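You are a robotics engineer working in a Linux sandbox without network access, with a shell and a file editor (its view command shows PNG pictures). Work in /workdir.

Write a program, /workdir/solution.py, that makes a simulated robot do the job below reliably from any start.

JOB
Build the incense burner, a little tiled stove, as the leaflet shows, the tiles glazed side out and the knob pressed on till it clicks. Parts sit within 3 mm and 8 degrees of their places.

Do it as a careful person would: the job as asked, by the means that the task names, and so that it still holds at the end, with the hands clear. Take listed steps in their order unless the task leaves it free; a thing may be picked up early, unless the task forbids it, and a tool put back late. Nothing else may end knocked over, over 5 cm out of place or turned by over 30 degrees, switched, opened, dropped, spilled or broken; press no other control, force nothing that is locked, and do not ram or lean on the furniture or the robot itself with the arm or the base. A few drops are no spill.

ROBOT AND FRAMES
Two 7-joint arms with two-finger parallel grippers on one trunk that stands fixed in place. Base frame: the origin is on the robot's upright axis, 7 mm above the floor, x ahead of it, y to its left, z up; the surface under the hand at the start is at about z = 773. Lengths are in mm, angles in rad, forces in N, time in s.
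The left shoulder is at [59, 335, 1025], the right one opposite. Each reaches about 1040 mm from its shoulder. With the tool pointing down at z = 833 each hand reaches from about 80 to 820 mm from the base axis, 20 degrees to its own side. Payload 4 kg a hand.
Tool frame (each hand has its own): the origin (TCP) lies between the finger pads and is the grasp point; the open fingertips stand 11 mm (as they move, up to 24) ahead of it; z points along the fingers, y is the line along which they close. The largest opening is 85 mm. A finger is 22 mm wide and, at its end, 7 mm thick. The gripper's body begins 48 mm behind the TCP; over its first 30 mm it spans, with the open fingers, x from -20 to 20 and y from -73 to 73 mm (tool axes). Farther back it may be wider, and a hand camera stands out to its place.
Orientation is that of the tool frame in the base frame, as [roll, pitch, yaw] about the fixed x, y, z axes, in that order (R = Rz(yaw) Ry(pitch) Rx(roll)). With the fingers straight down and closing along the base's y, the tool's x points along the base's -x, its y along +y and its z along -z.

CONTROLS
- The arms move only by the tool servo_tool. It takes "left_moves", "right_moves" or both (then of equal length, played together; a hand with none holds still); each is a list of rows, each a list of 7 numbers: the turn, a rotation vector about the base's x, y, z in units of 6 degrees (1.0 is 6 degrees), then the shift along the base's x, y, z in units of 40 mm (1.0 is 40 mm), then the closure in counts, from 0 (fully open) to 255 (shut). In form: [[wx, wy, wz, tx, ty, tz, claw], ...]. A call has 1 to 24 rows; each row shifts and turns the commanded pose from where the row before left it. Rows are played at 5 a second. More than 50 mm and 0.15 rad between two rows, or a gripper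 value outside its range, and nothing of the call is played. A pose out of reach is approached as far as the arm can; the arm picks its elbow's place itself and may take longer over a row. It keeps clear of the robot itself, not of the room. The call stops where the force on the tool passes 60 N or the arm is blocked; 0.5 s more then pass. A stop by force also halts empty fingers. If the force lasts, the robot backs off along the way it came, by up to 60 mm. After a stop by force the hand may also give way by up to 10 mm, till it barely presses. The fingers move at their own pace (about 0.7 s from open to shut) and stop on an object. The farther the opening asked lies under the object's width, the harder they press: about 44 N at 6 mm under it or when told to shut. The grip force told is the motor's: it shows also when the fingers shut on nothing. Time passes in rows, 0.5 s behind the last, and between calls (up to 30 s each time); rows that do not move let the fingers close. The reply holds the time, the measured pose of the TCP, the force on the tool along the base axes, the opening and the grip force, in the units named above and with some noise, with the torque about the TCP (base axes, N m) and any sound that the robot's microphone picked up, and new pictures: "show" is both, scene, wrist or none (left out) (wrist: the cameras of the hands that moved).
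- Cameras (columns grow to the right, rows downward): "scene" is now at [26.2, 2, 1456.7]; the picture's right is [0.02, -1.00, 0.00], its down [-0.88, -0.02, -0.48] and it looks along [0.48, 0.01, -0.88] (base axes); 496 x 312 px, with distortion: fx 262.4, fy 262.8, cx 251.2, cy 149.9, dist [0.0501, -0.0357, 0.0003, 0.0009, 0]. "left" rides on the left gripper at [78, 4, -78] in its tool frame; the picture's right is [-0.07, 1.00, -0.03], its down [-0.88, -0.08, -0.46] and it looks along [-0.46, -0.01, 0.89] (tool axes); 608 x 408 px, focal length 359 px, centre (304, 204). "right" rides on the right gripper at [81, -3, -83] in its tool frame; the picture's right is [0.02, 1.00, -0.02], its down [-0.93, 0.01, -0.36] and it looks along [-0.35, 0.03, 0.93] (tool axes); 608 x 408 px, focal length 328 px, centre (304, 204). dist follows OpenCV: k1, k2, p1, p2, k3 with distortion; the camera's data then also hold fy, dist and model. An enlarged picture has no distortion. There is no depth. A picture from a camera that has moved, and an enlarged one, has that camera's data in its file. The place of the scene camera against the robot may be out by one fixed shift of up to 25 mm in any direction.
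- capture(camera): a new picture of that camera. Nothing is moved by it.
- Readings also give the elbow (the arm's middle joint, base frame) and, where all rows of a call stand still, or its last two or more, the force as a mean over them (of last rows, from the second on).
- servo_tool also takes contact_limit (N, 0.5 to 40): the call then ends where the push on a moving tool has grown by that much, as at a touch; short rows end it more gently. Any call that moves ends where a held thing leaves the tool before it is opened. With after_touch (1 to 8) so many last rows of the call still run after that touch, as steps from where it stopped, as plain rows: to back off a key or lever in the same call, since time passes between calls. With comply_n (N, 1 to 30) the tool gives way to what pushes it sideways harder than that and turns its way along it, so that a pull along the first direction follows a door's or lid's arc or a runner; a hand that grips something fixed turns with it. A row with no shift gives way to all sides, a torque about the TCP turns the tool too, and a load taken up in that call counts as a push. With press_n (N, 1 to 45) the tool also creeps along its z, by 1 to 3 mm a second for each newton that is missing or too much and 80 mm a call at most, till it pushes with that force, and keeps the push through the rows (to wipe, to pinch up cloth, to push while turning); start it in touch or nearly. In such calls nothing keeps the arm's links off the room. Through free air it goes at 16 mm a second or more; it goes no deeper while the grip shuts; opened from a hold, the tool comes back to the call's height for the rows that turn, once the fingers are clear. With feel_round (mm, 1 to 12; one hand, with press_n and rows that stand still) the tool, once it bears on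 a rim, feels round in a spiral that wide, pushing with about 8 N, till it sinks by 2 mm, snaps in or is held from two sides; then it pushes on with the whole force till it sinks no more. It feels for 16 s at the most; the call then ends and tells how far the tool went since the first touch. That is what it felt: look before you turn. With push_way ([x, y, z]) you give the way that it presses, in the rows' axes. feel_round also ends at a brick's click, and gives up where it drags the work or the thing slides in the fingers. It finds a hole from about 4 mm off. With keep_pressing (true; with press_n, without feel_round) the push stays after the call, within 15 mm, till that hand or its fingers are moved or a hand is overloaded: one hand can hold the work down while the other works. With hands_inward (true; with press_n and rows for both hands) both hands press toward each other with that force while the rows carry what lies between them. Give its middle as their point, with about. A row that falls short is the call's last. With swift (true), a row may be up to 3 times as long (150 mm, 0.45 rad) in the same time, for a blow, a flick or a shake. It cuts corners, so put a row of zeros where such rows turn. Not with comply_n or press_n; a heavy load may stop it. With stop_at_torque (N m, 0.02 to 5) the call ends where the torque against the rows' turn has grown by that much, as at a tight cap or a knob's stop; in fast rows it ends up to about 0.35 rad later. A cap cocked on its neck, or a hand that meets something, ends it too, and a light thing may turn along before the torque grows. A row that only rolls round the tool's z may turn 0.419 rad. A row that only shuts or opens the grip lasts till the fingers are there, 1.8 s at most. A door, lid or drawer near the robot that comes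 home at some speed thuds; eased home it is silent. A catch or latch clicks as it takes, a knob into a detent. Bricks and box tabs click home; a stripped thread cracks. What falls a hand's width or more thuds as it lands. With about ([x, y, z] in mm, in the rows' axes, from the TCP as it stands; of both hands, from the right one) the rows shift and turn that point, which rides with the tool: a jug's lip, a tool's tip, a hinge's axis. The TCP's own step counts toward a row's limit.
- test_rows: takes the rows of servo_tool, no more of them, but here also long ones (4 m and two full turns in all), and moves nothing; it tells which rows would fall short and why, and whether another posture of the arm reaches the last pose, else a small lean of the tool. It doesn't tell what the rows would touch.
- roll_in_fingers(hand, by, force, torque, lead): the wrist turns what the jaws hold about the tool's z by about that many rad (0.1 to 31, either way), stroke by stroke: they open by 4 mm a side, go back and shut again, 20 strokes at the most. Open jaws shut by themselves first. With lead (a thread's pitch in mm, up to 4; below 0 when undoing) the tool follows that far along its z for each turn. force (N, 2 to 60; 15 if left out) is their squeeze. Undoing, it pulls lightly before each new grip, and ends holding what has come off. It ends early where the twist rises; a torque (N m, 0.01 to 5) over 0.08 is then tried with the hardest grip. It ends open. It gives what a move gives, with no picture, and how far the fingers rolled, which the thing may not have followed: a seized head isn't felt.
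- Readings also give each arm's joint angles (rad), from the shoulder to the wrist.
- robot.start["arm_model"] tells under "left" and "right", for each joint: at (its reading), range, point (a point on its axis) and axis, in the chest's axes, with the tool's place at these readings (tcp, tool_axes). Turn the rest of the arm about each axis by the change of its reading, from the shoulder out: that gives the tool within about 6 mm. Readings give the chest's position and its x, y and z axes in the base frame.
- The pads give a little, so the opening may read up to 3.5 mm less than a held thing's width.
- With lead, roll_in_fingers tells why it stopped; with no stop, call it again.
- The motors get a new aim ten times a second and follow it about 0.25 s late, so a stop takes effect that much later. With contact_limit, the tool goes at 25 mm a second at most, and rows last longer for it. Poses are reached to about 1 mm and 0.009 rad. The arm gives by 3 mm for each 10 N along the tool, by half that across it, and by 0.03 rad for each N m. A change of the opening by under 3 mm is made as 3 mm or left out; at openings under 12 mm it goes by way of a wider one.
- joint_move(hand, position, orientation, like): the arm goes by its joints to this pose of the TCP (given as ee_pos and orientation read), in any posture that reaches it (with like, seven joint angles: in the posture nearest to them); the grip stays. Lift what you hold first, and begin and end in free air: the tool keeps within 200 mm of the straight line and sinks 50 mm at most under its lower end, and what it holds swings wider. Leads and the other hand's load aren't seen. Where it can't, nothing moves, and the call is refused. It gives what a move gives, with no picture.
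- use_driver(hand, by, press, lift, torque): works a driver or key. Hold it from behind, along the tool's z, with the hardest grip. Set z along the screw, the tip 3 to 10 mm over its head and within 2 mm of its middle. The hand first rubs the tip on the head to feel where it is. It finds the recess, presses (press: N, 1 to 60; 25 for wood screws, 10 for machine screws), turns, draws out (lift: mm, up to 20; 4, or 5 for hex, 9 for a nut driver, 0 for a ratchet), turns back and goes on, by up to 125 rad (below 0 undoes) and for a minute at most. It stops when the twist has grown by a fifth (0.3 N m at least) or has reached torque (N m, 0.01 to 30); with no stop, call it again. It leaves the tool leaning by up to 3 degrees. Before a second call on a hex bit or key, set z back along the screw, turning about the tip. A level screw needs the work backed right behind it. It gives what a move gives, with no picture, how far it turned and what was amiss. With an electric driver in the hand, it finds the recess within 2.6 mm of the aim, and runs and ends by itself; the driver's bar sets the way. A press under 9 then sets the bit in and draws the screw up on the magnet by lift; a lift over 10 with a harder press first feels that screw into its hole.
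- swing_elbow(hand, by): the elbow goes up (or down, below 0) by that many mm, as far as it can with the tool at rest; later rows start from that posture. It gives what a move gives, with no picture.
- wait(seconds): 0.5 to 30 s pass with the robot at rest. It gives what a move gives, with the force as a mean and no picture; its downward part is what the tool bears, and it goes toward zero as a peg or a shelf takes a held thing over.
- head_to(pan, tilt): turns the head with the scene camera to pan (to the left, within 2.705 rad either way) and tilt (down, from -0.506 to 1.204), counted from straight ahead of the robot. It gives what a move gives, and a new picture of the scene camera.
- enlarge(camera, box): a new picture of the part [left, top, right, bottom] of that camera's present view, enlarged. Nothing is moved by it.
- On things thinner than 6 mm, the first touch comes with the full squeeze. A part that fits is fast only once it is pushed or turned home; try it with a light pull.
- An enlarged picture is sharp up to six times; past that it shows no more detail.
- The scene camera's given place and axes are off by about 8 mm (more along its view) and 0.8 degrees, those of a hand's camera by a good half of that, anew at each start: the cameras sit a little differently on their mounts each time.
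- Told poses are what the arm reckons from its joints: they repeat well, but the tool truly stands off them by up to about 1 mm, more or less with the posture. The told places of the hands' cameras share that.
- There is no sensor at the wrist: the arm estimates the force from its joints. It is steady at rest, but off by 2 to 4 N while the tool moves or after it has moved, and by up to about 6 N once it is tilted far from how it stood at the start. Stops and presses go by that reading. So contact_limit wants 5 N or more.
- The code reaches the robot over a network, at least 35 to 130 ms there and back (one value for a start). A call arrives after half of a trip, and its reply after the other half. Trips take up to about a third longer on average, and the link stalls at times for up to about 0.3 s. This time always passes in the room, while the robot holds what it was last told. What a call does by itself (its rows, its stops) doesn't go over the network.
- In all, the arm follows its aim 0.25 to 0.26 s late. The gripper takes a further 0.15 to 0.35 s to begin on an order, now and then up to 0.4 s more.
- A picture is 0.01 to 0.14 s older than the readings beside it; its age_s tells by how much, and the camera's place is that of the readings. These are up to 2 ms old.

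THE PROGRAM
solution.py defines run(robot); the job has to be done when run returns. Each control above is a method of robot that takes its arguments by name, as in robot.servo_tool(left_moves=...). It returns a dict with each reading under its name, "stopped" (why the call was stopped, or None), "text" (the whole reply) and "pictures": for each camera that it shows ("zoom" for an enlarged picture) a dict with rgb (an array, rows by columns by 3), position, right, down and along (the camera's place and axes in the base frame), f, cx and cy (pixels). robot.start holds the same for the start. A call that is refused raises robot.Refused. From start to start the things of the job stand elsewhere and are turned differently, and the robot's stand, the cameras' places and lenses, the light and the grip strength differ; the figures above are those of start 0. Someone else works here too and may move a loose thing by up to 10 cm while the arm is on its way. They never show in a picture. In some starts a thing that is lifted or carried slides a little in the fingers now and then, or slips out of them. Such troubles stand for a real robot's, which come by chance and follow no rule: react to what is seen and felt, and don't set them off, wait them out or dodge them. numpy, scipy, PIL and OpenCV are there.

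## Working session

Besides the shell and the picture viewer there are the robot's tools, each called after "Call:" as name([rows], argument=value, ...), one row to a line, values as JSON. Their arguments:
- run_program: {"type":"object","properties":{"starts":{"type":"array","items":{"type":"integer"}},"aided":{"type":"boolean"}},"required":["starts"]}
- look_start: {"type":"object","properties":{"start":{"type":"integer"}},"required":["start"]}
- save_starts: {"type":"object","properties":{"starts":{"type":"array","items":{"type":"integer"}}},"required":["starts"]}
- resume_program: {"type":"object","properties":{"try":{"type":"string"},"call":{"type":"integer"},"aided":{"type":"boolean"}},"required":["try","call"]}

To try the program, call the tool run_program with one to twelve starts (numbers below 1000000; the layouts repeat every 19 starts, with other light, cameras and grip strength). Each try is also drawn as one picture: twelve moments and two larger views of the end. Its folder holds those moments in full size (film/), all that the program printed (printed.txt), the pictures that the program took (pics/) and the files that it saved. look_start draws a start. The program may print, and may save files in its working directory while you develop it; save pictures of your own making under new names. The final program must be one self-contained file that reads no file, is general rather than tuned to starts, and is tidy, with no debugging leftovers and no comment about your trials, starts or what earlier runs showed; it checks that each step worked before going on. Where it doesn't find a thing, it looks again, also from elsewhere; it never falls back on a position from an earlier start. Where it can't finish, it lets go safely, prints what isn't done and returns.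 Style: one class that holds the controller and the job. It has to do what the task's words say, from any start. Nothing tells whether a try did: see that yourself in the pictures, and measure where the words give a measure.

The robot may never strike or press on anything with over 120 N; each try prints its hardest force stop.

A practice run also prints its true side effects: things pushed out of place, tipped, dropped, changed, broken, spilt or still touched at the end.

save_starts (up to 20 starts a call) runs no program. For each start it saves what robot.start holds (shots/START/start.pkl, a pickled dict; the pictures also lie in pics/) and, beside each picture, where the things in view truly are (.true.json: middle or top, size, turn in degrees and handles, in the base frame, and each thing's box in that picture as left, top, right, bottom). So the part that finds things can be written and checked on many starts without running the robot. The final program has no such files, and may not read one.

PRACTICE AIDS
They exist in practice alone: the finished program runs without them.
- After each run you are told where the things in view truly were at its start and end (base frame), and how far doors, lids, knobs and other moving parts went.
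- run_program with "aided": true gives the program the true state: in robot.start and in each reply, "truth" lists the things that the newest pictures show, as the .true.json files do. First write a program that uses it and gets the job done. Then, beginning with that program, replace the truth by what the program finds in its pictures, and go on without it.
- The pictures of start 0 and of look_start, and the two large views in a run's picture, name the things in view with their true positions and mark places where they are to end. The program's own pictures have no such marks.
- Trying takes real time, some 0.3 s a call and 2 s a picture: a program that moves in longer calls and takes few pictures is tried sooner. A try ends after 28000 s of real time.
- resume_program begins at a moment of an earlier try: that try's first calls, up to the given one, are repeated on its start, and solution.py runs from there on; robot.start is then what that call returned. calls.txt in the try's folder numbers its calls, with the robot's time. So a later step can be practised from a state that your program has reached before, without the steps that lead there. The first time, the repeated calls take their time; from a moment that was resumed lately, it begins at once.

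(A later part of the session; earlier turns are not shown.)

View /workdir/runs/030_start134/film.png

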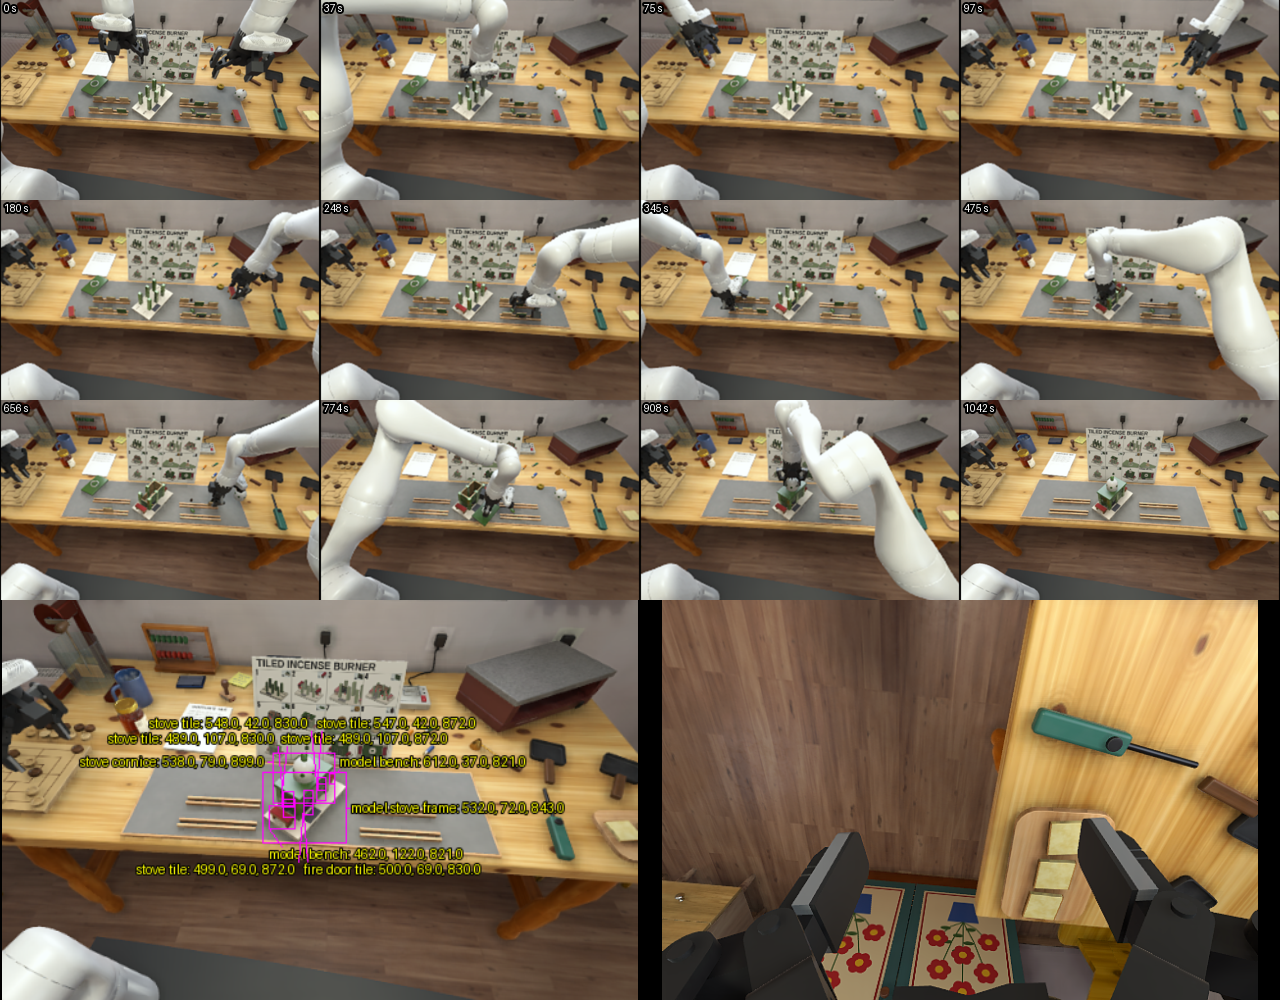

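```bash
cd /workdir && cp -r src src_ctx8 && cat src/a_geo.py src/b_models.py
```

```text
"""Builds the tiled incense burner with two arms, guided by the two hand cameras.

Every part has a small solid model. Colour finds the parts, fitting the models' edges to the
pictures measures them, and each part is lined up with its seat while both are in view.
Lengths are in mm, angles in rad, and poses are 4 x 4 matrices.
"""
from contextlib import suppress
from functools import cache, partial
from itertools import islice, product
from types import SimpleNamespace as Record

import cv2
import numpy as np
from scipy.ndimage import maximum_filter
from scipy.optimize import least_squares
from scipy.spatial import ConvexHull
from scipy.spatial.transform import Rotation

# ---------------------------------------------------------------- poses

X, Y, Z = np.eye(3)
norm = np.linalg.norm


def unit(v):
    return v / np.maximum(norm(v, axis=-1, keepdims=True), 1e-9)


def wrap(angle, period=2 * np.pi):
    return (angle + period / 2) % period - period / 2


def rot(vector):
    return cv2.Rodrigues(np.array(vector, float))[0]


def rotvec(matrix):
    return Rotation.from_matrix(matrix[:3, :3]).as_rotvec()


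def pose(position=(0, 0, 0), axes=np.eye(3)):
    matrix = np.eye(4)
    matrix[:3, :3], matrix[:3, 3] = axes, position
    return matrix


def turn(vector):
    return pose(axes=rot(vector))


def inverse(matrix):
    return np.linalg.inv(matrix)


def apply(matrix, points):
    return np.asarray(points, float) @ matrix[:3, :3].T + matrix[:3, 3]


def heading(vector):
    return np.arctan2(vector[1], vector[0])


def nudged(matrix, change):
    """The pose shifted by change[:3] and turned about its own origin by change[3:6]."""
    return pose(matrix[:3, 3] + change[:3], rot(change[3:6]) @ matrix[:3, :3])


def shortest_turn(start, end):
    """The least rotation that takes one direction to another."""
    axis = np.cross(start, end)
    angle = np.arctan2(norm(axis), np.dot(start, end))
    if norm(axis) < 1e-6:
        axis = np.cross(start, X if abs(start[0]) < 0.7 else Y)
    return rot(unit(axis) * angle)


# ---------------------------------------------------------------- solid models

GREY, WHITE, GREEN, TAN, RED, BRASS, BROWN, DARK = range(8)


def box(xs, ys, zs, colour):
    return np.array(list(product(xs, ys, zs)), float), colour


def rounded(xs, ys, zs, radius, colour):
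    """A box with rounded edges."""
    corners = box(xs, ys, zs, colour)[0]
    eighth = unit(np.array(list(product((0, 1), repeat=3))[1:], float)) - 1
    return (corners[:, None] + radius * np.sign(corners - corners.mean(0))[:, None] * eighth).reshape(-1, 3), colour


def lathe(profile, colour, sides=32):
    """A convex solid of revolution about z, from (radius, height) pairs."""
    angles = np.arange(sides) * 2 * np.pi / sides
    return np.array([(r * np.cos(a), r * np.sin(a), z) for r, z in profile for a in angles]), colour


def depths(shape, points):
    """How far each point lies outside each solid of the shape (below 0 inside)."""
    return np.maximum.reduceat(points @ shape.planes[:, :3].T + shape.planes[:, 3], shape.first, axis=1)


def hull_edges(corners, hull, spacing):
    """Points along a convex solid's edges, with their directions and the two faces' normals."""
    rows = []
    for face, neighbours in enumerate(hull.neighbors):
        for opposite, other in enumerate(neighbours):
            one, two = hull.equations[face, :3], hull.equations[other, :3]
            if other > face and one @ two < 0.99999:
                a, b = corners[np.delete(hull.simplices[face], opposite)]
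                count = max(1, round(norm(b - a) / spacing))
                points = a + np.outer((np.arange(count) + 0.5) / count, b - a)
                rows.append(np.c_[points, np.tile(np.r_[unit(b - a), one, two], (count, 1))])
    return np.vstack(rows)


def hull_skin(corners, hull, spacing):
    """Points spread evenly over a convex solid's surface, with their normals."""
    a, b, c = corners[hull.simplices].transpose(1, 0, 2)
    area = np.cumsum(norm(np.cross(b - a, c - a), axis=1) / 2)
    index = np.arange(max(8, int(area[-1] / spacing ** 2))) + 0.5
    face = np.searchsorted(area, index / len(index) * area[-1])
    u, v = index * 0.7548777 % 1, index * 0.5698403 % 1
    u, v = np.where(u + v > 1, 1 - u, u)[:, None], np.where(u + v > 1, 1 - v, v)[:, None]
    return np.c_[a[face] + u * (b - a)[face] + v * (c - a)[face], hull.equations[face, :3]]


def make_shape(solids, scale=1.0, spacing=2.0, skin_spacing=3.0):
    """Joins convex solids into one model with sampled edges and surface."""
    corners = [points * scale for points, _ in solids]
    hulls = [ConvexHull(points) for points in corners]
    planes = [np.unique(hull.equations.round(5), axis=0) for hull in hulls]
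    colours = np.array([colour for _, colour in solids])
    shape = Record(planes=np.vstack(planes), first=np.cumsum([0] + [len(p) for p in planes[:-1]]),
                   solids=corners, colours=colours, corners=np.vstack(corners))
    edges = [hull_edges(c, h, spacing) for c, h in zip(corners, hulls)]
    colour = np.repeat(colours, [len(e) for e in edges])
    point, along, one, two = np.hsplit(np.vstack(edges), 4)
    alike = colour[:, None] == colours
    past_one = depths(shape, point + 0.06 * one - 0.02 * two) < 0
    past_two = depths(shape, point + 0.06 * two - 0.02 * one) < 0
    keep = ~((past_one | past_two) & alike).any(1) & ~(past_one.any(1) & past_two.any(1))
    shape.edge, shape.along, shape.one, shape.two = point[keep], along[keep], one[keep], two[keep]
    shape.edge_colour = colour[keep]
    shape.flatness = (shape.one * shape.two).sum(1)
    skins = [hull_skin(c, h, skin_spacing) for c, h in zip(corners, hulls)]
    point, normal = np.hsplit(np.vstack(skins), 2)
    keep = (depths(shape, point + 0.06 * normal) > 0).all(1)
    shape.skin, shape.normal = point[keep], normal[keep]
    shape.skin_colour = np.repeat(colours, [len(s) for s in skins])[keep]
    shape.low, shape.high = shape.corners.min(0), shape.corners.max(0)
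    shape.middle = (shape.low + shape.high) / 2
    shape.radius = norm(shape.corners - shape.middle, axis=1).max()
    return shape


def hidden_by(shape, eye, points, margin=-0.05):
    """Which points the shape, grown by the margin, hides from the eye (all in the shape's frame)."""
    rays = points - eye
    hidden = np.zeros(len(points), bool)
    near = norm(np.cross(unit(rays), shape.middle - eye), axis=1) < shape.radius + 2 * abs(margin)
    if near.any():
        outside = (shape.planes[:, :3] @ eye + shape.planes[:, 3] - margin).astype(np.float32)
        rate = (rays[near] @ shape.planes[:, :3].T + 1e-7).astype(np.float32)
        crossing = -outside / rate
        enter = np.maximum.reduceat(np.where(rate < 0, crossing, 0), shape.first, axis=1)
        leave = np.minimum.reduceat(np.where(rate > 0, crossing, 1), shape.first, axis=1)
        hidden[near] = (np.maximum(enter, 0) < np.minimum(leave, 1)).any(1)
    return hidden


# ---------------------------------------------------------------- the kit, at scale 1
# Each part's origin is the middle of its foot. The stove's front and a tile's glaze face -y.

BASE_TOP, POST_TOP, POST_PITCH, STOVE_Y = 16.0, 99.2, 54.75, 8.8
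TILE_HEIGHT, CORNICE_PLUG, CORNICE_TOP = 41.2, 7.7, 16.2
VENT_COUNT, VENT_RADIUS, VENT_HEIGHT = 6, 27.0, 25.0
BOARD_HALF, BOARD_THICKNESS = np.array([131.1, 448.8]), 9.3


def frame_solids():
    solids = [box((-103.75, 103.75), (-55.7, 55.7), (0, BASE_TOP), WHITE),
              box((-51.7, -3), (-51.8, -27.5), (BASE_TOP - 1, BASE_TOP + 0.3), DARK)]
    for i, j in product((-1, 1), repeat=2):
        solids.append(box((i * 74.6, i * 95.4), (STOVE_Y + j * 17.8, STOVE_Y + j * 25.2),
                          (BASE_TOP - 1, BASE_TOP + 0.07), GREY))
    a, b = 4.6, 7.7
    middle = [((-a, a), (-b, b)), ((-b, b), (a, b)), ((-b, b), (-b, -a))]
    corner = [((-a, b), (-a, b)), ((a, b), (-b, b)), ((-b, b), (a, b)), ((-b, -a), (-b, -a))]
    for i, j in product((-1, 0, 1), (-1, 1)):
        for xs, ys in corner if i else middle:
            solids.append(box(i * POST_PITCH + (i or 1) * np.array(xs), STOVE_Y + j * (POST_PITCH / 2 + np.array(ys)),
                              (BASE_TOP, POST_TOP), GREEN))
    return solids


def board_solids():
    """The work board with its racks; the origin is on its top, and x points to the leaflet."""
    deep, wide = BOARD_HALF
    solids = [box((-deep, deep), (-wide, wide), (-BOARD_THICKNESS, -0.1), TAN),
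              box((4.9 - deep, deep - 4.9), (4.9 - wide, wide - 4.9), (-1, 0), GREY)]
    for x, end, rail in product((-24.5, -93.0), (-1, 1), (-1, 1)):
        solids.append(box((x + rail * 4.9, x + rail * 11.4), (end * 127.3, end * 318.6), (0, 10.7), TAN))
    return solids


def leaflet_solids():
    """The room that the leaflet and its stand may take behind the board."""
    return [(np.array([(x, y, z) for y in (-236, 176) for x, z in ((139, -9), (255, 275), (330, 275), (330, -9))],
                      float), WHITE)]


TILE = [rounded((-22.4, 22.4), (-0.6, 3.6), (0, TILE_HEIGHT), 1.0, TAN),
        rounded((-22.4, 22.4), (-3.6, -0.6), (0, TILE_HEIGHT), 1.0, GREEN)]
BENCH_LEGS = [box((-9.5, 9.5), (end * 18.6, end * 24.35), (0, 21.9), TAN) for end in (-1, 1)]
SOLIDS = {
    "frame": frame_solids(),
    "plinth": frame_solids()[:2],
    "board": board_solids(),
    "leaflet": leaflet_solids(),
    "tile": TILE,
    "door": TILE + [box((-15.7, 15.7), (-4.2, -3.6), (5.5, 33.5), DARK),
                    box((-13.5, -4.5), (-5.4, -4.2), (18, 21.5), BRASS)],
    "bench": [rounded((-11.5, 11.5), (-29.9, 29.9), (27.6, 33.1), 1.9, RED),
              rounded((-11.6, 11.6), (-30.3, 30.3), (21.9, 27.6), 1.0, TAN)] + BENCH_LEGS,
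    "cornice": [rounded((-67.3, 67.3), (-40, 40), (CORNICE_PLUG, CORNICE_TOP), 2.8, GREEN),
                rounded((-49.8, 49.8), (-18.3, 18.3), (0, CORNICE_PLUG + 2), 1.8, TAN),
                lathe([(22.1, CORNICE_TOP), (22.1, 24.3)], WHITE),
                lathe([(18.4, 23), (18.4, 24.37)], GREEN)],
    "dish": [lathe([(16.75, 0), (17.5, 0.75), (17.5, 16.85), (16.75, 17.6)], BRASS),
             lathe([(8.7, 17.75), (8.7, 17.85)], BRASS, 24)],
    "cone": [lathe([(6.7, 0), (6.7, 12.8), (1.5, 23.4)], BROWN, 24)],
    "dome": [lathe([(27.5, 0), (27.4, 22), (25.7, 32), (21.4, 40), (15, 45.5), (5, 48.5)], WHITE),
             lathe([(2.9, 48), (2.9, 55.5), (1.9, 57)], BRASS, 16)],
    "knob": [lathe([(7.8, 0), (7.8, 8.3)], GREEN, 24),
             lathe([(6.7, 8.3), (7.95, 12.6), (6.6, 17), (2.8, 21.2)], GREEN, 24)],
}
KIT = {"cornice": 1, "dome": 1, "bench": 2, "dish": 1, "tile": 12, "cone": 1, "knob": 1}
# The turn about z after which a part looks the same; round parts have none.
PERIODS = {"tile": 2 * np.pi, "door": 2 * np.pi, "bench": np.pi, "cornice": np.pi}
# The parts that have play in their seats.
LOOSE_FITTING = ("cornice", "dish", "cone", "dome")
# How parts may swing between the pads, in the tool's axes.
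SWINGS = {"bench": np.outer((-0.2, -0.1, 0.1, 0.2), Y), "cornice": np.outer(np.arange(-0.15, 0.16, 0.02), Z)}
# How a part may stand, and how it may lie after a fall: its upward direction and the colour it shows.
RESTS = {"tile": [(Z, GREEN)], "door": [(Z, GREEN)], "cornice": [(Z, GREEN)],
         "bench": [(Z, RED), (unit(Z + 0.2 * Y), RED)], "dish": [(Z, BRASS), (unit(Z + 0.5 * X), BRASS)],
         "cone": [(Z, BROWN), (X, BROWN)], "dome": [(Z, WHITE), (unit(Z + 0.25 * X), WHITE)],
         "knob": [(X, GREEN), (Z, GREEN)]}
FALLS = {"tile": [(-Y, GREEN), (Y, TAN), (X, GREEN)], "door": [(-Y, DARK), (Y, TAN), (X, GREEN), (-X, GREEN)],
         "cornice": [(unit(Z + 0.2 * X), GREEN), (unit(Z + 0.3 * Y), GREEN)],
         "bench": [(X, RED), (Y, RED), (-Z, TAN)], "dish": [(X, BRASS), (-Z, BRASS)],
         "cone": [(unit(X + Z), BROWN)], "dome": [(unit(X - dip * Z), WHITE) for dip in (0, 0.4, 1)], "knob": []}
# Half a finger pad's outline: how far each corner is from its middle line, and behind its tip.
PAD_OUTLINE = ((11, 37.5), (11, 3.5), (9.5, 1.3), (7.3, 0))
# The ways to hold a part: the turn that takes its y to the fingers' closing line, its width there, the point
# between the pads, how far the fingertips reach past that point, the tool's pitches, and how much less it is liked.
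BY_X, BY_Y, BY_Z = Z * np.pi / 2, Z * 0, X * np.pi / 2
SLIGHT, STEEP, SQUARE = (0, 0.14, 0.28, 0.42), (0.55, 0.7, 0.8, 0.9, 1.05), (1.3, 1.57, 1.85)
TILE_HOLDS = [(BY_Y, 8, (x, 0, 34), inset, SLIGHT[:3], 0.1 * abs(x) + cost)
              for x in (-4, 0, 4) for inset, cost in ((10.5, 0), (7.5, 0.8), (5.5, 1.5))]
TILE_HOLDS += [(BY_Y, 8, (x, 0, 33), 8, STEEP + SLIGHT[3:], 4) for x in (-13, 0, 13)]
TILE_HOLDS += [(BY_X, 44.8, (0, y, 22), 0, STEEP + SLIGHT[:1] + SQUARE[1:2], 4) for y in (-5.5, -4.5, -2, 2, 4.5, 5.5)]
TILE_HOLDS += [(closing, width, (0, y, 20.6) + aside * along, 0, pitches, 8 + 0.2 * abs(aside))
               for closing, width, along, pitches in ((BY_X, 44.8, Z, SQUARE[1:2]), (BY_Z, TILE_HEIGHT, X, (0, np.pi)))
               for y in (-2, 2) for aside in (-14, -7, 0, 7, 14)]


def lying_holds(kind, radius):
    """Holds on a small round part that lies on its side, all as deep as the board allows.

    The first are aslant, to stand it up. The others are for tight places: off its middle, end to end, or askew.
    """
    def corner(lean):
        return max(x * np.sin(lean) - back * np.cos(lean) for x, back in PAD_OUTLINE)

    holds = []
    for pitch in STEEP:
        inset = (radius - 0.7 - corner(np.pi / 2 - pitch)) / np.sin(pitch)
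        holds.append((BY_Y, 2 * radius, (0, 0, 0.5 + inset * np.cos(pitch) + corner(pitch)), inset, [pitch], 2))
    for (angle, cost), aside in product(((0, 2), (90, 4), (30, 7), (-30, 7), (60, 7), (-60, 7)), (-8, -4.5, 0, 4.5, 8)):
        closing = X * np.radians(angle)
        across = np.vstack([points for points, _ in SOLIDS[kind]]) @ rot(closing) @ Y
        width = np.ptp(across)
        point = rot(closing) @ (0, across.min() + width / 2, 9 * np.cos(closing[0]) + aside)
        for pitches, spare, extra in (([1.57], 1, 0), ([1.25, 1.9], 3.5, 16), ([0.9, 2.25], 5, 20)):
            holds.append((closing, width, point, radius - spare, pitches, cost + extra + 0.04 * aside ** 2))
    return holds


HOLDS = {"tile": TILE_HOLDS, "door": TILE_HOLDS,
         "bench": [(BY_Y, 60.6, (0, 0, 26), 9, SLIGHT, 0), (BY_X, 23.2, (0, 0, 26), 7, SLIGHT, 0.8),
                   (BY_Y, 60.6, (0, 0, 24), 3, STEEP + SQUARE + (2.2, 2.36, 2.5, np.pi), 3),
                   (BY_X, 23.2, (0, 0, 26), 7, STEEP + SQUARE, 3), (BY_Y, 5.75, (0, 21.5, 8), 5, (1.57, np.pi), 8)],
         # By two of its collar's ten flats, and best with a long side to the camera, which then sees past it.
         "cornice": [(Z * k * np.pi / 5, 43, (0, 0, 21), 4.3 - 8 * pitch, [pitch], 5 * pitch + cost)
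                     for k, cost in enumerate((7, 4, 0, 0, 4)) for pitch in SLIGHT[:3]],
         "dish": [(BY_Y, 35, (0, 0, 14), 5.5, SLIGHT, 0), (BY_Y, 35, (0, 0, 14), 3, SLIGHT, 4),
                  (BY_Y, 35, (0, 0, 10), 2, STEEP + SQUARE + (2.36, np.pi), 3)],
         "dome": [(BY_Y, 55, (0, 0, 17), 8, SLIGHT, 0), (BY_Y, 55, (0, 0, 17), 4, SLIGHT, 1.5),
                  (BY_Y, 55, (0, 0, 18), 7, STEEP + SQUARE, 3)],
         "cone": [(BY_Y, 13.4, (x, 0, 10), inset, SLIGHT, 0.3 * abs(x) + cost)
                  for x in (-5, 0, 5) for inset, cost in ((4, 0), (2, 5))] + lying_holds("cone", 6.7),
         "knob": [(BY_Y, 15.7, (0, 0, 9), 5.5, SLIGHT[:2], 0)] + lying_holds("knob", 7.85)}


def seat_list():
    """The leaflet's steps: name, kind, what it sits on, place and yaw there, and the depth of its way in."""
    half, end = POST_PITCH / 2, POST_PITCH
    bays = [("front left", -half, -half, 0), ("front right", half, -half, 0), ("right", end, 0, 1),
            ("back right", half, half, 2), ("back left", -half, half, 2), ("left", -end, 0, 3)]
    seats = [(f"{name} bench", "bench", "frame", (x, STOVE_Y, BASE_TOP - 5.2), 0, 5.2)
             for name, x in (("left", -85), ("right", 85))]
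    for row, z in (("lower", BASE_TOP), ("upper", BASE_TOP + TILE_HEIGHT)):
        for name, x, y, quarters in bays:
            kind = "door" if (row, name) == ("lower", "front left") else "tile"
            place = x, STOVE_Y + y, z
            seats.append((f"{row} {name} {kind}", kind, "frame", place, quarters * np.pi / 2, POST_TOP - z))
    return seats + [("cornice", "cornice", "frame", (0, STOVE_Y, POST_TOP - CORNICE_PLUG), 0, CORNICE_PLUG),
                    ("dish", "dish", "cornice", (0, 0, CORNICE_TOP), 0, 8.1),
                    ("cone", "cone", "dish", (0, 0, 11.3), 0, 6.3),
                    ("dome", "dome", "cornice", (0, 0, CORNICE_TOP), 0, 33.0),
                    ("knob", "knob", "dome", (0, 0, 48.5), 0, 8.5)]


# ---------------------------------------------------------------- the hand, in its tool frame

def fingertip(gap):
    """How far the fingertips stand ahead of the TCP at this opening."""
    return 11 + np.sqrt(57.15 ** 2 - (gap / 2 - 5) ** 2) - np.sqrt(57.15 ** 2 - 37.5 ** 2)


def pad_solids(gap):
    tip = fingertip(gap)
    outline = [(side * x, tip - back) for side in (-1, 1) for x, back in PAD_OUTLINE]
    return [(np.array([(x, side * (gap / 2 + y), z) for x, z in outline for y in (0, 6.5)]), DARK) for side in (-1, 1)]


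def finger_solids(gap):
    tip, inner = fingertip(gap), gap / 2
    links = [(7.5, [(inner + y, tip - back) for y in (6, 12.8) for back in (4.5, 38)]),
             (14.5, [(inner, tip - 37.5), (inner + 14, tip - 37.5), (inner + 33, tip - 44), (inner + 33, tip - 58),
                     (inner, tip - 58)]),
             (15.0, [(inner + 20, tip - 50), (inner + 33, tip - 48), (68, tip - 88), (68, tip - 106), (30, -100)]),
             (15.0, [(inner, tip - 44), (inner + 12, tip - 44), (19, -82), (7, -82)]),
             (19.5, [(0.62 * inner + y, tip - 63) for y in (2, 15)] + [(19, -82), (7, -82)])]
    return pad_solids(gap) + [(np.array([(x, side * y, z) for y, z in outline for x in (-half, half)]), DARK)
                              for half, outline in links for side in (-1, 1)]


# The pads' bright side faces, which the camera sees, with the fingers fully open.
PAD_FACES = [box((11.75, 11.85), (side * 43.67, side * 48.73), (-27.4, 6.4), GREY) for side in (-1, 1)]
BODY_SOLIDS = [(np.array([(x, s * y, z) for x in (-20, 20) for s in (-1, 1)
                          for y, z in ((22, -48), (43, -82), (43, -98))], float), DARK),
               lathe([(22, -88), (39, -98), (47, -150), (50, -350)], DARK, 12),
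               box((-60, -30), (-20, 20), (-125, -78), DARK),
               box((56, 112), (-28, 28), (-122, -62), DARK),
               box((30, 90), (-52, 52), (-170, -108), DARK)]


@cache
def hand_model(gap):
    """The fingers as a shape, and points all over the hand, at an opening in whole mm."""
    fingers = make_shape(finger_solids(gap), spacing=6, skin_spacing=9)
    body = make_shape(BODY_SOLIDS, spacing=14, skin_spacing=16)
    return Record(fingers=fingers, points=np.vstack([fingers.corners, fingers.edge, fingers.skin,
                                                     body.corners, body.edge[body.flatness < 0.6], body.skin]))
```

```bash
cd /workdir && cat src/c_fit.py src/d_find.py src/e_arm.py
```

```text
# ---------------------------------------------------------------- fitting models to pictures

# How freely a fit may shift (mm) and turn (rad) a part: at will, or only across a level top.
LOOSE, LEVEL = (3, 3, 2, 0.08, 0.08, 0.15), (3, 3, 0.03, 0.004, 0.004, 0.15)
# The same for a part that has been measured before, and, in the tool's axes, for one between the pads.
RESTING, HELD = (2, 2, 0.2, 0.004, 0.004, 0.08), (1.0, 0.5, 0.2, 0.01, 0.004, 0.01)
# The same for the plinth, whose place follows from the cornice's but for the play between them.
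BENEATH = (1.3, 1.3, 0.03, 0.004, 0.004, 0.005)


def pixels(view, points):
    """Picture coordinates of points that are given in the camera's frame."""
    return points[..., :2] / np.maximum(points[..., 2:], 1.0) * view.focal + view.centre


def sample(image, where, border=cv2.BORDER_REPLICATE):
    """The image's values at any array of picture coordinates."""
    flat = where.reshape(-1, 2).astype(np.float32)
    padded = np.zeros((len(flat) // 1024 + 1, 1024, 2), np.float32)
    padded.reshape(-1, 2)[:len(flat)] = flat
    values = cv2.remap(image, padded, None, cv2.INTER_LINEAR, borderMode=border)
    return values.reshape((-1,) + image.shape[2:])[:len(flat)].reshape(where.shape[:-1] + image.shape[2:])


def in_picture(view, where, margin=3):
    height, width = view.rgb.shape[:2]
    return ((where > margin) & (where < (width - 1 - margin, height - 1 - margin))).all(-1)


def unobstructed(view, shape, to_camera, points, screens):
    """Which of a shape's points show; screens are other (shape, pose in the camera's frame, margin)."""
    seen = apply(to_camera, points)
    free = in_picture(view, pixels(view, seen)) & (seen[:, 2] > 20)
    free[free] = ~hidden_by(shape, inverse(to_camera)[:3, 3], points[free])
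    for screen, place, margin in screens:
        back = inverse(place)
        free[free] = ~hidden_by(screen, back[:3, 3], apply(back, seen[free]), margin)
    return free


def visible_edges(view, shape, to_camera, screens, flatness=0.6):
    """Indices of the edge points that show as creases or outline."""
    to_eye = inverse(to_camera)[:3, 3] - shape.edge
    one, two = (to_eye * shape.one).sum(1) > 0, (to_eye * shape.two).sum(1) > 0
    index = np.flatnonzero((one ^ two) | (one & two & (shape.flatness < flatness)))
    return index[unobstructed(view, shape, to_camera, shape.edge[index], screens)]


def edge_pixels(view, shape, to_camera, index):
    """Where the edge points fall in the picture, and the directions across the edges there."""
    where = pixels(view, apply(to_camera, shape.edge[index]))
    along = unit(pixels(view, apply(to_camera, shape.edge[index] + 0.1 * shape.along[index])) - where)
    return where, along[:, ::-1] * (1, -1)


def edge_strength(view, where, across):
    """How clearly the picture shows an edge across the given direction, from 0 to 1."""
    slope = norm(sample(view.tone, where + across) - sample(view.tone, where - across), axis=-1)
    sideways = across[..., ::-1] * (1, -1)
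    other = norm(sample(view.tone, where + sideways) - sample(view.tone, where - sideways), axis=-1)
    return np.maximum(slope - other, 0) / (slope + 0.12)


def nearest_edges(view, where, across, reach):
    """Offsets to the likeliest picture edges within reach pixels, and their weights."""
    steps = np.arange(-np.ceil(reach) - 2, np.ceil(reach) + 3)
    line = where[:, None] + steps[:, None] * across[:, None]
    sideways = 1.5 * across[:, None, ::-1] * (1, -1)
    profile = sum(sample(view.tone, line + k * sideways) for k in (-1, 0, 1)) / 3
    slope = norm(profile[:, 2:] - profile[:, :-2], axis=2)
    before, here, after = slope[:, :-2], slope[:, 1:-1], slope[:, 2:]
    clarity = here ** 2 / (here ** 2 + 0.05 ** 2) * ((here >= before) & (here > after) & (here > 0.015))
    best = np.arange(len(where)), (clarity * here ** 0.25 * np.exp(-(steps[2:-2] / reach) ** 2)).argmax(1)
    bend = np.minimum(before[best] - 2 * here[best] + after[best], -1e-6)
    offset = steps[2:-2][best[1]] + np.clip((before[best] - after[best]) / (2 * bend), -0.5, 0.5)
    return offset, clarity[best]


def fit_edges(sights, spread, reaches, start=None):
    """Finds the parameters that lay the models' edges on the pictures' edges.

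    A sight is (view, shape, function from the parameters to the shape's pose in the camera's
    frame, screens). Spread is each parameter's prior deviation from zero, and reaches are the
    search widths in mm, round by round. Returns the parameters, their deviations and the share
    of each sight's edges that was found.
    """
    spread = np.asarray(spread, float)
    values = np.zeros(len(spread)) if start is None else np.array(start, float)
    found = np.zeros((len(sights), 2))
    indices = [None] * len(sights)
    for number, reach in enumerate(reaches):
        slopes, offsets, weights, widths = [np.zeros((0, len(spread)))], [[]], [[]], [[]]
        for k, (view, shape, place, screens) in enumerate(sights):
            to_camera = place(values)
            if number % 2 == 0:
                indices[k] = visible_edges(view, shape, to_camera, screens)
            index = indices[k]
            found[k] = 0, len(index)
            if len(index) < 4:
                continue
            where, across = edge_pixels(view, shape, to_camera, index)
            per_mm = view.focal / np.median(apply(to_camera, shape.edge[index])[:, 2])
            width = np.clip(reach * per_mm, 1.6, 60)
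            offset, weight = nearest_edges(view, where, across, width)
            found[k, 0] = (np.minimum(2 * weight, 1) * (abs(offset) < max(1.0, 0.45 * per_mm))).sum()
            moved = [pixels(view, apply(place(values + step), shape.edge[index])) for step in np.diag(spread * 1e-3)]
            slopes.append(((np.array(moved) - where) * across).sum(2).T * 1e3)
            offsets.append(offset)
            weights.append(0.1 * weight / (1 + (0.25 * per_mm) ** 2))
            widths.append(np.full(len(index), width))
        slope, offset, weight, width = (np.concatenate(a) for a in (slopes, offsets, weights, widths))
        step = np.zeros(len(spread))
        for _ in range(4):
            trust = weight / (1 + ((offset - slope @ step) / (0.5 * width)) ** 2) ** 2
            normal = slope.T * trust @ slope + np.eye(len(spread))
            step = np.linalg.solve(normal, slope.T @ (trust * offset) - values / spread)
        values = values + step * spread
    return Record(values=values, deviation=np.sqrt(np.diag(inverse(normal))) * spread,
                  shares=found[:, 0] / np.maximum(found[:, 1], 1), count=found[:, 1].sum(),
                  share=found[:, 0].sum() / max(found[:, 1].sum(), 1))


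def best_fit(fits):
    return max(fits, key=lambda fit: fit.quality)


# ---------------------------------------------------------------- finding things in pictures

# The number of directions into which edges are sorted.
WAYS = 8


def toned(rgb, seams=False):
    """The picture with its noise evened out, and with its four quarters matched where they meet."""
    tone = np.sqrt(rgb.astype(np.float32) / 255 + 0.02)
    if seams:
        row, column = len(tone) // 2, tone.shape[1] // 2
        for half in (tone[:row], tone[row:]):
            half[:, column:] *= np.median(half[:, column - 1] / half[:, column], axis=0)
        tone[row:] *= np.median(tone[row - 1] / tone[row], axis=0)
    return cv2.GaussianBlur(tone, (0, 0), 0.7)


def camera_from_base(view):
    return inverse(view.tool @ view.hand.mount)


def locate(view, points):
    """Picture coordinates of points that are given in the base frame."""
    return pixels(view, apply(camera_from_base(view), points))


def lattice(xs, ys, z=0.0):
    return np.stack(np.broadcast_arrays(np.asarray(xs)[:, None], np.asarray(ys), z), axis=-1).astype(float)


def finger_screen(view, margin=1.0):
    return hand_model(round(view.gap)).fingers, inverse(view.hand.mount), margin


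def match_frame(view, near, reach, yaws):
    """Finds the frame roughly by its bright base, dark hearth and green posts. Returns pose and likeness."""
    pairs = [((x, side * 49), (x, side * 66)) for x in (-88, -64, 20, 42, 64, 88) for side in (-1, 1)]
    pairs += [((end * 94, y), (end * 115, y)) for y in (-42, -25, 9, 45) for end in (-1, 1)]
    pairs += [((-x, y), (x, -40)) for x in (-40, -27, -14) for y in (-40, 48)]
    pairs = np.dstack([pairs, np.full((len(pairs), 2), BASE_TOP)])
    posts = lattice(POST_PITCH * np.array([-1, 0, 1]), STOVE_Y + POST_PITCH * np.array([-0.5, 0.5]), POST_TOP - 4)
    red, green, blue = cv2.split(2 * np.log(cv2.GaussianBlur(view.tone, (0, 0), 1.5)))
    greenness = green - np.maximum(red, blue)
    greenness -= np.percentile(greenness, 75)
    steps = np.arange(-reach, reach + 1, 5.0)
    spots = (near + lattice(steps, steps)).reshape(-1, 1, 1, 3)
    best = None, -1.0
    for yaw in yaws:
        where = locate(view, spots + apply(turn(Z * yaw), pairs))
        step = np.clip(sample(blue, where) @ (1, -1) / 0.35, -1, 1) * in_picture(view, where).all(-1)
        tops = np.clip(sample(greenness, locate(view, spots + apply(turn(Z * yaw), posts))) / 0.15, 0, 1)
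        likeness = 0.7 * step.mean(1) + 0.3 * tops.mean((1, 2))
        if likeness.max() > best[1]:
            best = pose(spots[likeness.argmax()].ravel(), rot(Z * yaw)), likeness.max()
    return best


def match_board(views, scale, near):
    """Finds the board roughly, near a point on its top, by where its grey ends."""
    inner = BOARD_HALF - 4.9
    pairs = [[(side * (inner[0] + out), y, 0) for out in (-4, 4)]
             for y in np.linspace(-430, 430, 14) for side in (-1, 1)]
    pairs += [[(x, end * (inner[1] + out), 0) for out in (-4, 4)]
              for x in np.linspace(-110, 110, 8) for end in (-1, 1)]
    field = near + lattice(np.arange(-360, 361, 2), np.arange(-700, 701, 2))
    shown, seen = np.sum([evidence(view, open_sight(view, []), field, GREY) for view in views], axis=0)
    grey = (shown / (seen + 0.01)).astype(np.float32).T
    spots = lattice(np.arange(-130, 131, 2), np.arange(-160, 161, 2)).reshape(-1, 1, 3)
    best = None, -1.0
    for yaw in np.radians(np.arange(-14, 14, 0.5)):
        points = near - field[0, 0] + scale * apply(turn(Z * yaw), pairs)
        step = sum(sample(grey, (spots + pair)[..., :2] / 2) @ (1, -1) for pair in points) / len(pairs)
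        if step.max() > best[1]:
            best = pose(near + spots[step.argmax()].ravel(), rot(Z * yaw)), step.max()
    return best


def ramp(values, zero, one):
    return np.clip((values - zero) / (one - zero), 0, 1)


def colour_maps(view, grey):
    """For every other pixel, how well (0 to 255) it fits each of the kit's colours; grey is the board's tone."""
    levels = 2 * np.log(view.tone[::2, ::2] / grey.astype(np.float32))
    burnt = ramp(view.rgb[::2, ::2].astype(np.float32), 232, 248)
    red, green, blue = cv2.split(levels + burnt * (levels.max(2, keepdims=True) - levels))
    warm, yellow = red - green, green - blue
    neutral = ramp(np.hypot(warm, 0.7 * yellow), 0.14, 0.07)
    maps = {GREY: neutral * ramp(green, 0.4, 0.2) * ramp(green, -0.8, -0.5),
            WHITE: neutral * ramp(green, 0.12, 0.32),
            GREEN: ramp(warm, -0.03, -0.11) * ramp(yellow, -0.06, 0.02),
            TAN: ramp(warm, 0.03, 0.1) * ramp(warm, 0.65, 0.5) * ramp(yellow, 0.03, 0.1) * ramp(yellow, 0.75, 0.55),
            RED: ramp(warm - yellow, 0.3, 0.5),
            BRASS: ramp(yellow - 0.5 * warm + 0.3 * ramp(green, 0.3, 0.55), 0.35, 0.55) * ramp(warm, -0.1, -0.02),
            BROWN: ramp(green, -0.3, -0.55) * ramp(warm - yellow, -0.02, 0.05) * ramp(warm, 0.04, 0.1)
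            * ramp(warm, 0.42, 0.3),
            DARK: ramp(np.hypot(warm, yellow), 0.24, 0.15) * ramp(yellow - warm, 0.25, 0.12) * ramp(green, -0.1, -0.3)}
    return np.dstack([(255 * maps[colour]).astype(np.uint8) for colour in sorted(maps)])


def edge_maps(view, reach):
    """For every other pixel and each of WAYS directions, how clear (0 to 255) an edge lies within reach pixels."""
    right, down = cv2.Sobel(view.tone, -1, 1, 0, scale=0.25), cv2.Sobel(view.tone, -1, 0, 1, scale=0.25)
    rr, rd, dd = (np.einsum("ijk,ijk->ij", a, b) for a, b in ((right, right), (right, down), (down, down)))
    slope, way = np.sqrt(rr + dd), np.arctan2(2 * rd, rr - dd)
    clarity = 255 * slope ** 2 / (slope ** 2 + 0.05 ** 2)
    disc = cv2.getStructuringElement(cv2.MORPH_ELLIPSE, (2 * reach + 1,) * 2)
    return np.dstack([cv2.dilate((clarity * ramp(np.cos(way - 2 * np.pi * k / WAYS), 0.6, 0.88)).astype(np.uint8), disc)
                      for k in range(WAYS)])[::2, ::2]


def look_up(view, where, layers):
    """The values (0 to 1) of a view's colour and edge maps at these picture coordinates."""
    height, width = view.colours.shape[:2]
    column, row = np.moveaxis((where / 2).round().clip(0, (width - 1, height - 1)).astype(np.int16), -1, 0)
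    return view.colours[row, column, layers] / np.float32(255)


def colour_matches(view, shape, to_camera, screens):
    """How well each visible point of a shape's surface shows its colour, from 0 to 1."""
    facing = (unit(inverse(to_camera)[:3, 3] - shape.skin) * shape.normal).sum(1)
    index = np.flatnonzero(facing > 0.15 + np.arange(len(facing)) * 0.618 % 1)
    index = index[unobstructed(view, shape, to_camera, shape.skin[index], screens)]
    return look_up(view, pixels(view, apply(to_camera, shape.skin[index])), shape.skin_colour[index])


def slide_scores(view, shape, to_camera, screens, way, offsets):
    """How well a shape's edges and their colours show (0 to 1) when it is shifted this way by each offset.

    Edges count by how far such a shift moves them in the picture.
    """
    scores = []
    for number, offset in enumerate(offsets):
        shifted = pose(way * offset) @ to_camera
        if number % 4 == 0:
            index = visible_edges(view, shape, shifted, screens, 0.75)
        where, across = edge_pixels(view, shape, shifted, index)
        weight = (unit(edge_pixels(view, shape, pose(way) @ shifted, index)[0] - where) * across).sum(1) ** 2
        colour = look_up(view, np.array([where + 4 * across, where - 4 * across]), shape.edge_colour[index]).max(0)
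        scores.append(weight @ (edge_strength(view, where, 2 * across) * (0.2 + 0.8 * colour)) / (weight.sum() + 3))
    return np.array(scores)


def open_sight(view, solids):
    """A picture that is 1 except at its border and where the fingers or these solids show."""
    sight = np.pad(np.ones(np.subtract(view.rgb.shape[:2], 2), np.uint8), 1)
    fingers, place, _ = finger_screen(view)
    seen = [apply(place, solid) for solid in fingers.solids] + [apply(camera_from_base(view), s) for s in solids]
    for corners in seen:
        if corners[:, 2].max() > 20:
            hull = cv2.convexHull(pixels(view, corners).clip(-3e4, 3e4).astype(np.int32))
            cv2.fillConvexPoly(sight, hull, 0)
            cv2.polylines(sight, [hull], True, 0, 5)
    return sight


def evidence(view, sight, points, colours):
    """How well the points show the given colours, and whether they are in sight."""
    height, width = sight.shape
    where = locate(view, points)
    seen = sight[where[..., 1].clip(0, height - 1).astype(int), where[..., 0].clip(0, width - 1).astype(int)]
    return look_up(view, where, colours) * seen, seen


def likeness(views, sights, shape, axes, spots, samples=36):
    """For the shape at each spot: how well its colours and its outline show (up to 1)."""
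    sums = np.zeros((2, 2, len(spots)))
    for view, sight in zip(views, sights):
        to_camera = camera_from_base(view) @ pose(spots.mean(0), axes)
        eye = unit(inverse(to_camera)[:3, 3] - shape.middle)
        facing = np.cumsum((shape.normal @ eye).clip(0))
        skin = np.searchsorted(facing, (np.arange(samples) + 0.5) / samples * facing[-1])
        rim = np.flatnonzero((shape.one @ eye > 0) ^ (shape.two @ eye > 0))
        rim = rim[::len(rim) // (2 * samples) + 1]
        rim = rim[~hidden_by(shape, 1e3 * eye, shape.edge[rim])]
        ways = np.round(heading(edge_pixels(view, shape, to_camera, rim)[1].T) / np.pi * WAYS).astype(int) % WAYS
        probes = (shape.skin[skin], shape.skin_colour[skin]), (shape.edge[rim], ways - WAYS)
        for k, (points, marks) in enumerate(probes):
            sums[k] += np.sum(evidence(view, sight, spots[:, None] + points @ axes.T, marks), axis=2)
    colour, outline = sums[:, 0] / (sums[:, 1] + samples / 4)
    return np.sqrt(colour) * outline


def sightings(views, sights, shape, rest, period, field):
    """Likely poses, as (likeness, pose), of a shape that lies in this way on a point of the field.

    The field holds a lattice of points, one cell apart, for each height that is tried, and how remote each point is.
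    """
    up, colour = rest
    lying = shortest_turn(up, Z)
    key = shape.skin[(shape.skin_colour == colour) & (shape.normal @ up > 0.3)].mean(0)
    keys = field.points + Z * (key @ up - (shape.corners @ up).min())
    shown, seen = np.array([evidence(view, sight, keys, colour) for view, sight in zip(views, sights)]).swapaxes(0, 1)
    support = ((maximum_filter(shown, (1, 1, 3, 3)) * seen).sum(0) - 0.25 * min(len(views), 2)) / (seen.sum(0) + 0.01)
    rank = (support > 0.45) * (support + 1 / (1 + field.remoteness / 30))
    seeds = rank > np.sort(rank, axis=None)[-15000:][0]
    count, patches = cv2.connectedComponents(cv2.dilate(seeds.any(0).astype(np.uint8), None))
    yaws = np.arange(0, period, 1.8 * field.cell / shape.radius) if period else [0]
    results = []
    for patch in range(1, count):
        chosen = seeds & (patches == patch)
        useful = [k for k in range(len(views)) if seen[k][chosen].any()]
        for yaw in yaws:
            axes = rot(Z * yaw) @ lying
            spots = keys[chosen] - axes @ key
            scores = likeness([views[k] for k in useful], [sights[k] for k in useful], shape, axes, spots)
            while scores.max() > 0.3:
                results.append((scores.max(), pose(spots[scores.argmax()], axes)))
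                scores[norm(spots - spots[scores.argmax()], axis=1) < 0.7 * shape.radius] = 0
    return results


# ---------------------------------------------------------------- the arms' reach

DOWN = np.diag([-1.0, 1.0, -1.0])
UPPER_ARM, FOREARM, WRIST_TO_TOOL = 420.8, 314.3, 309.5


def tool_axes(spin, pitch=0.0, roll=0.0):
    """Fingers down, spun about the upright, then tipped about the tool's y and x."""
    return rot(Z * spin) @ DOWN @ rot(Y * pitch) @ rot(X * roll)


def lean_and_spin(tool):
    lean = shortest_turn(-Z, tool[:3, 2])
    return rotvec(lean), heading(-lean.T @ tool[:3, 0])


def posture(shoulder, tool):
    """With the elbow up: the margin (mm) to the arm's limits, and the last joint's angle."""
    reach = tool[:3, 3] - WRIST_TO_TOOL * tool[:3, 2] - shoulder
    span = norm(reach)
    way = reach / span
    along = (UPPER_ARM ** 2 - FOREARM ** 2 + span ** 2) / (2 * span)
    up = Z + 0.25 * np.sign(shoulder[1]) * Y
    elbow = along * way + np.sqrt(max(UPPER_ARM ** 2 - along ** 2, 1.0)) * unit(up - (up @ way) * way)
    forearm = unit(reach - elbow) @ tool[:3, :3]
    bend = np.arccos(np.clip(forearm[2], -1, 1))
    margin = min(span - 250, 722 - span, (bend - 0.22) * 200, (1.98 - bend) * 200, reach[0] - 90)
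    return margin, heading(forearm)


def straight_path(start, end, extra_spin=0.0, step=42.0):
    """Poses from start (left out) to end, one for each row, slower at both ends."""
    (lean, spin), (end_lean, end_spin) = lean_and_spin(start), lean_and_spin(end)
    swing, shift = wrap(end_spin - spin) + extra_spin, end[:3, 3] - start[:3, 3]
    rows = max(norm(shift) / step, (abs(swing) + norm(end_lean - lean)) / 0.14)
    lengths = np.r_[0.5, np.ones(int(np.ceil(rows)) - 1), 0.5] if rows > 0.5 else np.ones(1)
    return [pose(start[:3, 3] + s * shift, rot(lean + s * (end_lean - lean)) @ tool_axes(spin + s * swing))
            for s in np.cumsum(lengths) / lengths.sum()]
```

```bash
cd /workdir && cat src/h_plan.py
```

```text
    # ------------------------------------------------------------ choosing how to move a part

    def levelled(self, kind, place, slack=2.0):
        """The pose without any barely measurable tilt, or gap to the board or table.

        A tipped round part is also spun till its y is level.
        """
        shape, axes = self.shape(kind), place[:3, :3]
        up = max(np.vstack([axes.T, -axes.T]), key=lambda axis: axis[2])
        if norm(up[:2]) * shape.radius < slack:
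            axes = shortest_turn(up, Z) @ axes
        if kind not in PERIODS and norm(axes[:2, 2]) > 0.01:
            axes = axes @ rot(Z * heading(-axes[2]))
        place = pose(apply(place, shape.middle), axes) @ pose(-shape.middle)
        height = self.corners(kind, place)[:, 2].min() - self.board.pose[2, 3]
        gap = min(height, height + self.scale * BOARD_THICKNESS, key=abs)
        return pose(-Z * gap * (abs(gap) < 3.5)) @ place

    def grasps(self, kind):
        """The ways to hold a part, as tool poses in its own frame, the best liked first."""
        grasps, flips = [], (0, np.pi) if PERIODS.get(kind) == 2 * np.pi else (0,)
        for closing, width, point, inset, pitches, cost in HOLDS[kind]:
            for flip, pitch in product(flips, np.unique(np.outer((-1, 1), pitches))):
                axes, span = rot(closing) @ tool_axes(flip, pitch), width * self.scale
                local = pose(self.scale * np.array(point) + axes[:, 2] * (inset * self.scale - fingertip(span)), axes)
                x, _, z = apply(inverse(local), self.shape(kind).skin).T
                if ((abs(x) < 9) & (z < fingertip(span) - 2)).any():
                    grasps.append(Record(local=local, width=span, spin_step=SPIN_STEP,
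                                         cost=cost + 3 * min(abs(pitch), 0.42)))
        return sorted(grasps, key=lambda grasp: grasp.cost)

    def strain(self, hand, tool, lift, most_lean):
        """A cost for leaning, most of all off the board, and for nearing the arm's limits up to lift mm higher."""
        lean = np.arccos(np.clip(-tool[2, 2], -1, 1))
        if lean > most_lean:
            return np.inf
        rooms, last_joints = np.array([posture(hand.shoulder, pose(Z * up) @ tool) for up in (0, lift)]).T
        if rooms.min() < 0 or abs(last_joints).max() > 2.85:
            return np.inf
        overhang = max(0, self.beyond(apply(tool, -100 * Z)) - self.beyond(tool[:3, 3]))
        cramp = ramp(rooms.min(), 25, 0) + ramp(abs(last_joints).max(), 2.2, 2.85)
        return 2 * lean ** 2 + overhang / 25 + 2 * cramp

    def distrust(self, tool):
        """A cost for tool poses like those at which a grasp has failed."""
        return sum(8 * np.exp(-(norm((tool - failed)[:3, 3]) / 5) ** 2
                              - (norm(np.cross(tool[:3, 1:3].T, failed[:3, 1:3].T)) / 0.4) ** 2)
                   for failed in self.failed_grasps)

    def stance(self, hand, part, place, grasp, lift, most_lean, budget=np.inf, slack=0.0, approach=()):
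        """The best tool pose and finger opening for this grasp on a part at this place, if any is within the budget.

        The approach lists lengths by which the hand is drawn back, and the room that it needs there.
        """
        spins = np.arange(0, 2 * np.pi - 0.1, PERIODS.get(part.kind, grasp.spin_step))
        places = [place @ turn(Z * spin) for spin in spins]
        strains = [self.strain(hand, spun @ grasp.local, lift, most_lean) for spun in places]
        best = None
        for strain, spun in sorted(zip(strains, places), key=lambda pair: pair[0]):
            if strain >= budget:
                break
            tool = spun @ grasp.local
            if not all(self.reachable(hand, tool @ pose(-back * Z)) for back, _ in approach):
                continue
            strain += 3 * abs(tool[2, 1]) + (self.distrust(tool) if approach else 0)
            for margin, cost in ((6, strain), (4, strain + 0.5), (2.5, strain + 1.5)):
                gap = round(grasp.width + 2 * margin)
                points = apply(tool, hand_model(gap).points) + 1.5 * Z  # a light touch from above does no harm
                if cost < budget:
                    rooms = self.distances(points, [part], 8 - slack) + slack
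                    cost += (4 / rooms - 0.5).sum() if rooms.min() > 0.3 else np.inf
                if cost < budget and all(self.clearance(points - back * tool[:3, 2], [part]) > room - 2 * slack
                                         for back, room in approach):
                    best, budget = Record(cost=cost, place=spun, tool=tool, gap=gap), cost
        return best

    def endings(self, part, seats, dislike=10.0, most_cost=30.0):
        """For each grasp and hand that can put the part in one of the seats: the best such seat, and the cost."""
        for grasp, hand in product(self.grasps(part.kind), self.hands):
            best, budget = None, most_cost
            for seat in seats if grasp.cost < dislike else ():
                place = self.seat_pose(seat)
                if end := self.stance(hand, part, place, grasp, seat.depth + 30, seat.lean, budget - seat.cost):
                    best = Record(hand=hand, grasp=grasp, seat=seat, cost=grasp.cost + seat.cost + end.cost)
                    budget = seat.cost + end.cost - 0.3
            if best:
                yield best

    def plan(self, parts, endings, lying=None, budget=45.0):
        """The cheapest way to take one of the parts to one of the endings, or None.

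        With lying, the part is taken to lie there instead of where it is. With a choice of parts
        the hand farther from the seat goes first, to leave the other one's for where it cannot reach.
        """
        best = None
        for ending in endings:
            hand, seat = ending.hand, ending.seat
            if ending.grasp.cost + seat.cost / 2 >= budget:
                break
            cost = ending.cost + 0.3 * (len(parts) > 1 and hand is self.nearer_hand(self.seat_pose(seat)[:3, 3]))
            for part in parts if cost < budget else ():
                place = self.levelled(part.kind, part.pose if lying is None else lying)
                if start := self.stance(hand, part, place, ending.grasp, LIFT, MOST_LEAN, budget - cost,
                                        self.brush if lying is None else 0, APPROACH):
                    budget = cost + start.cost
                    best = Record(hand=hand, part=part, grasp=ending.grasp, start=start, seat=seat, cost=budget)
        return best

    def seat_pose(self, seat):
        return self.base_of(seat).pose @ seat.local

    def base_of(self, seat):
        return next(thing for thing in self.things if thing.kind == seat.base)

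    @staticmethod
    def spot_at(local):
        """A place on the board as a seat."""
        return Record(name="free spot", base="board", local=local, depth=0.0, enough=12, lean=MOST_LEAN, cost=0.0)

    def spots(self, part, near, up=Z, room=15):
        """Free places on the board where a part can be stood with this side up; the nearest first."""
        shape = self.shape(part.kind)
        steps = np.linspace(-1, 1, 19) * (shape.radius + room)
        disc = lattice(steps, steps, 6).reshape(-1, 3)
        disc = disc[norm(disc[:, :2], axis=1) <= steps[-1]]
        xs, ys = (np.arange(-half, half, 28) for half in self.scale * BOARD_HALF - shape.radius - 15)
        points = lattice(xs, ys).reshape(-1, 3)
        for point in sorted(points, key=lambda point: norm(apply(self.board.pose, point) - near) - point[0] / 2):
            if self.clearance(apply(self.board.pose, point + disc), [part]) > 5:
                for yaw in np.arange(0, PERIODS.get(part.kind, 1) if up[2] == 1 else 2 * np.pi, np.pi / 2):
                    local = pose(point - Z * (shape.corners @ up).min(), rot(Z * yaw) @ shortest_turn(up, Z))
                    yield self.spot_at(local)

    def stopovers(self, part, endings, up, room, budget=18.0):
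        """Free spots from which the part, put down with this side up, can be taken on to one of the endings."""
        found, near = [], (self.middle(part) + self.frame.pose[:3, 3]) / 2
        for number, spot in enumerate(islice(self.spots(part, near, up, room), 100)):
            if onward := self.plan([part], endings, self.seat_pose(spot), budget):
                spot.cost = onward.cost + 0.03 * number
                found.append(spot)
            if len(found) == 12:
                break
        return sorted(found, key=lambda spot: spot.cost)

    def detour(self, parts, seat):
        """A plan that stands a part where it can be taken to its seat, or else lays it where it can be stood up.

        A part that lies upside down in a tight place is first taken to where it can be laid on its side.
        """
        for part in sorted(parts, key=lambda part: -part.pose[2, 2]):
            standing = list(self.endings(part, self.stopovers(part, list(self.endings(part, [seat])), Z, 15)))
            plan = self.plan([part], standing)
            for up in SIDES[:4 if part.kind in PERIODS else 1]:
                if not plan or plan.cost > 13:
                    lying = self.endings(part, self.stopovers(part, standing, up, 35), np.inf)
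                    plan = self.plan([part], lying, budget=plan.cost if plan else 80) or plan
            if not plan and part.pose[2, 2] < -0.5:
                lying = list(self.endings(part, self.stopovers(part, standing, X, 35)))
                upturned = self.endings(part, self.stopovers(part, lying, -Z, 35, 35), np.inf, 50)
                plan = self.plan([part], upturned, budget=80)
            if plan:
                return plan
        self.brush = 2.5
        self.lose(parts[0], self.middle(parts[0]))
        raise RuntimeError(f"no hand can take the {parts[0].kind} as it lies")
```

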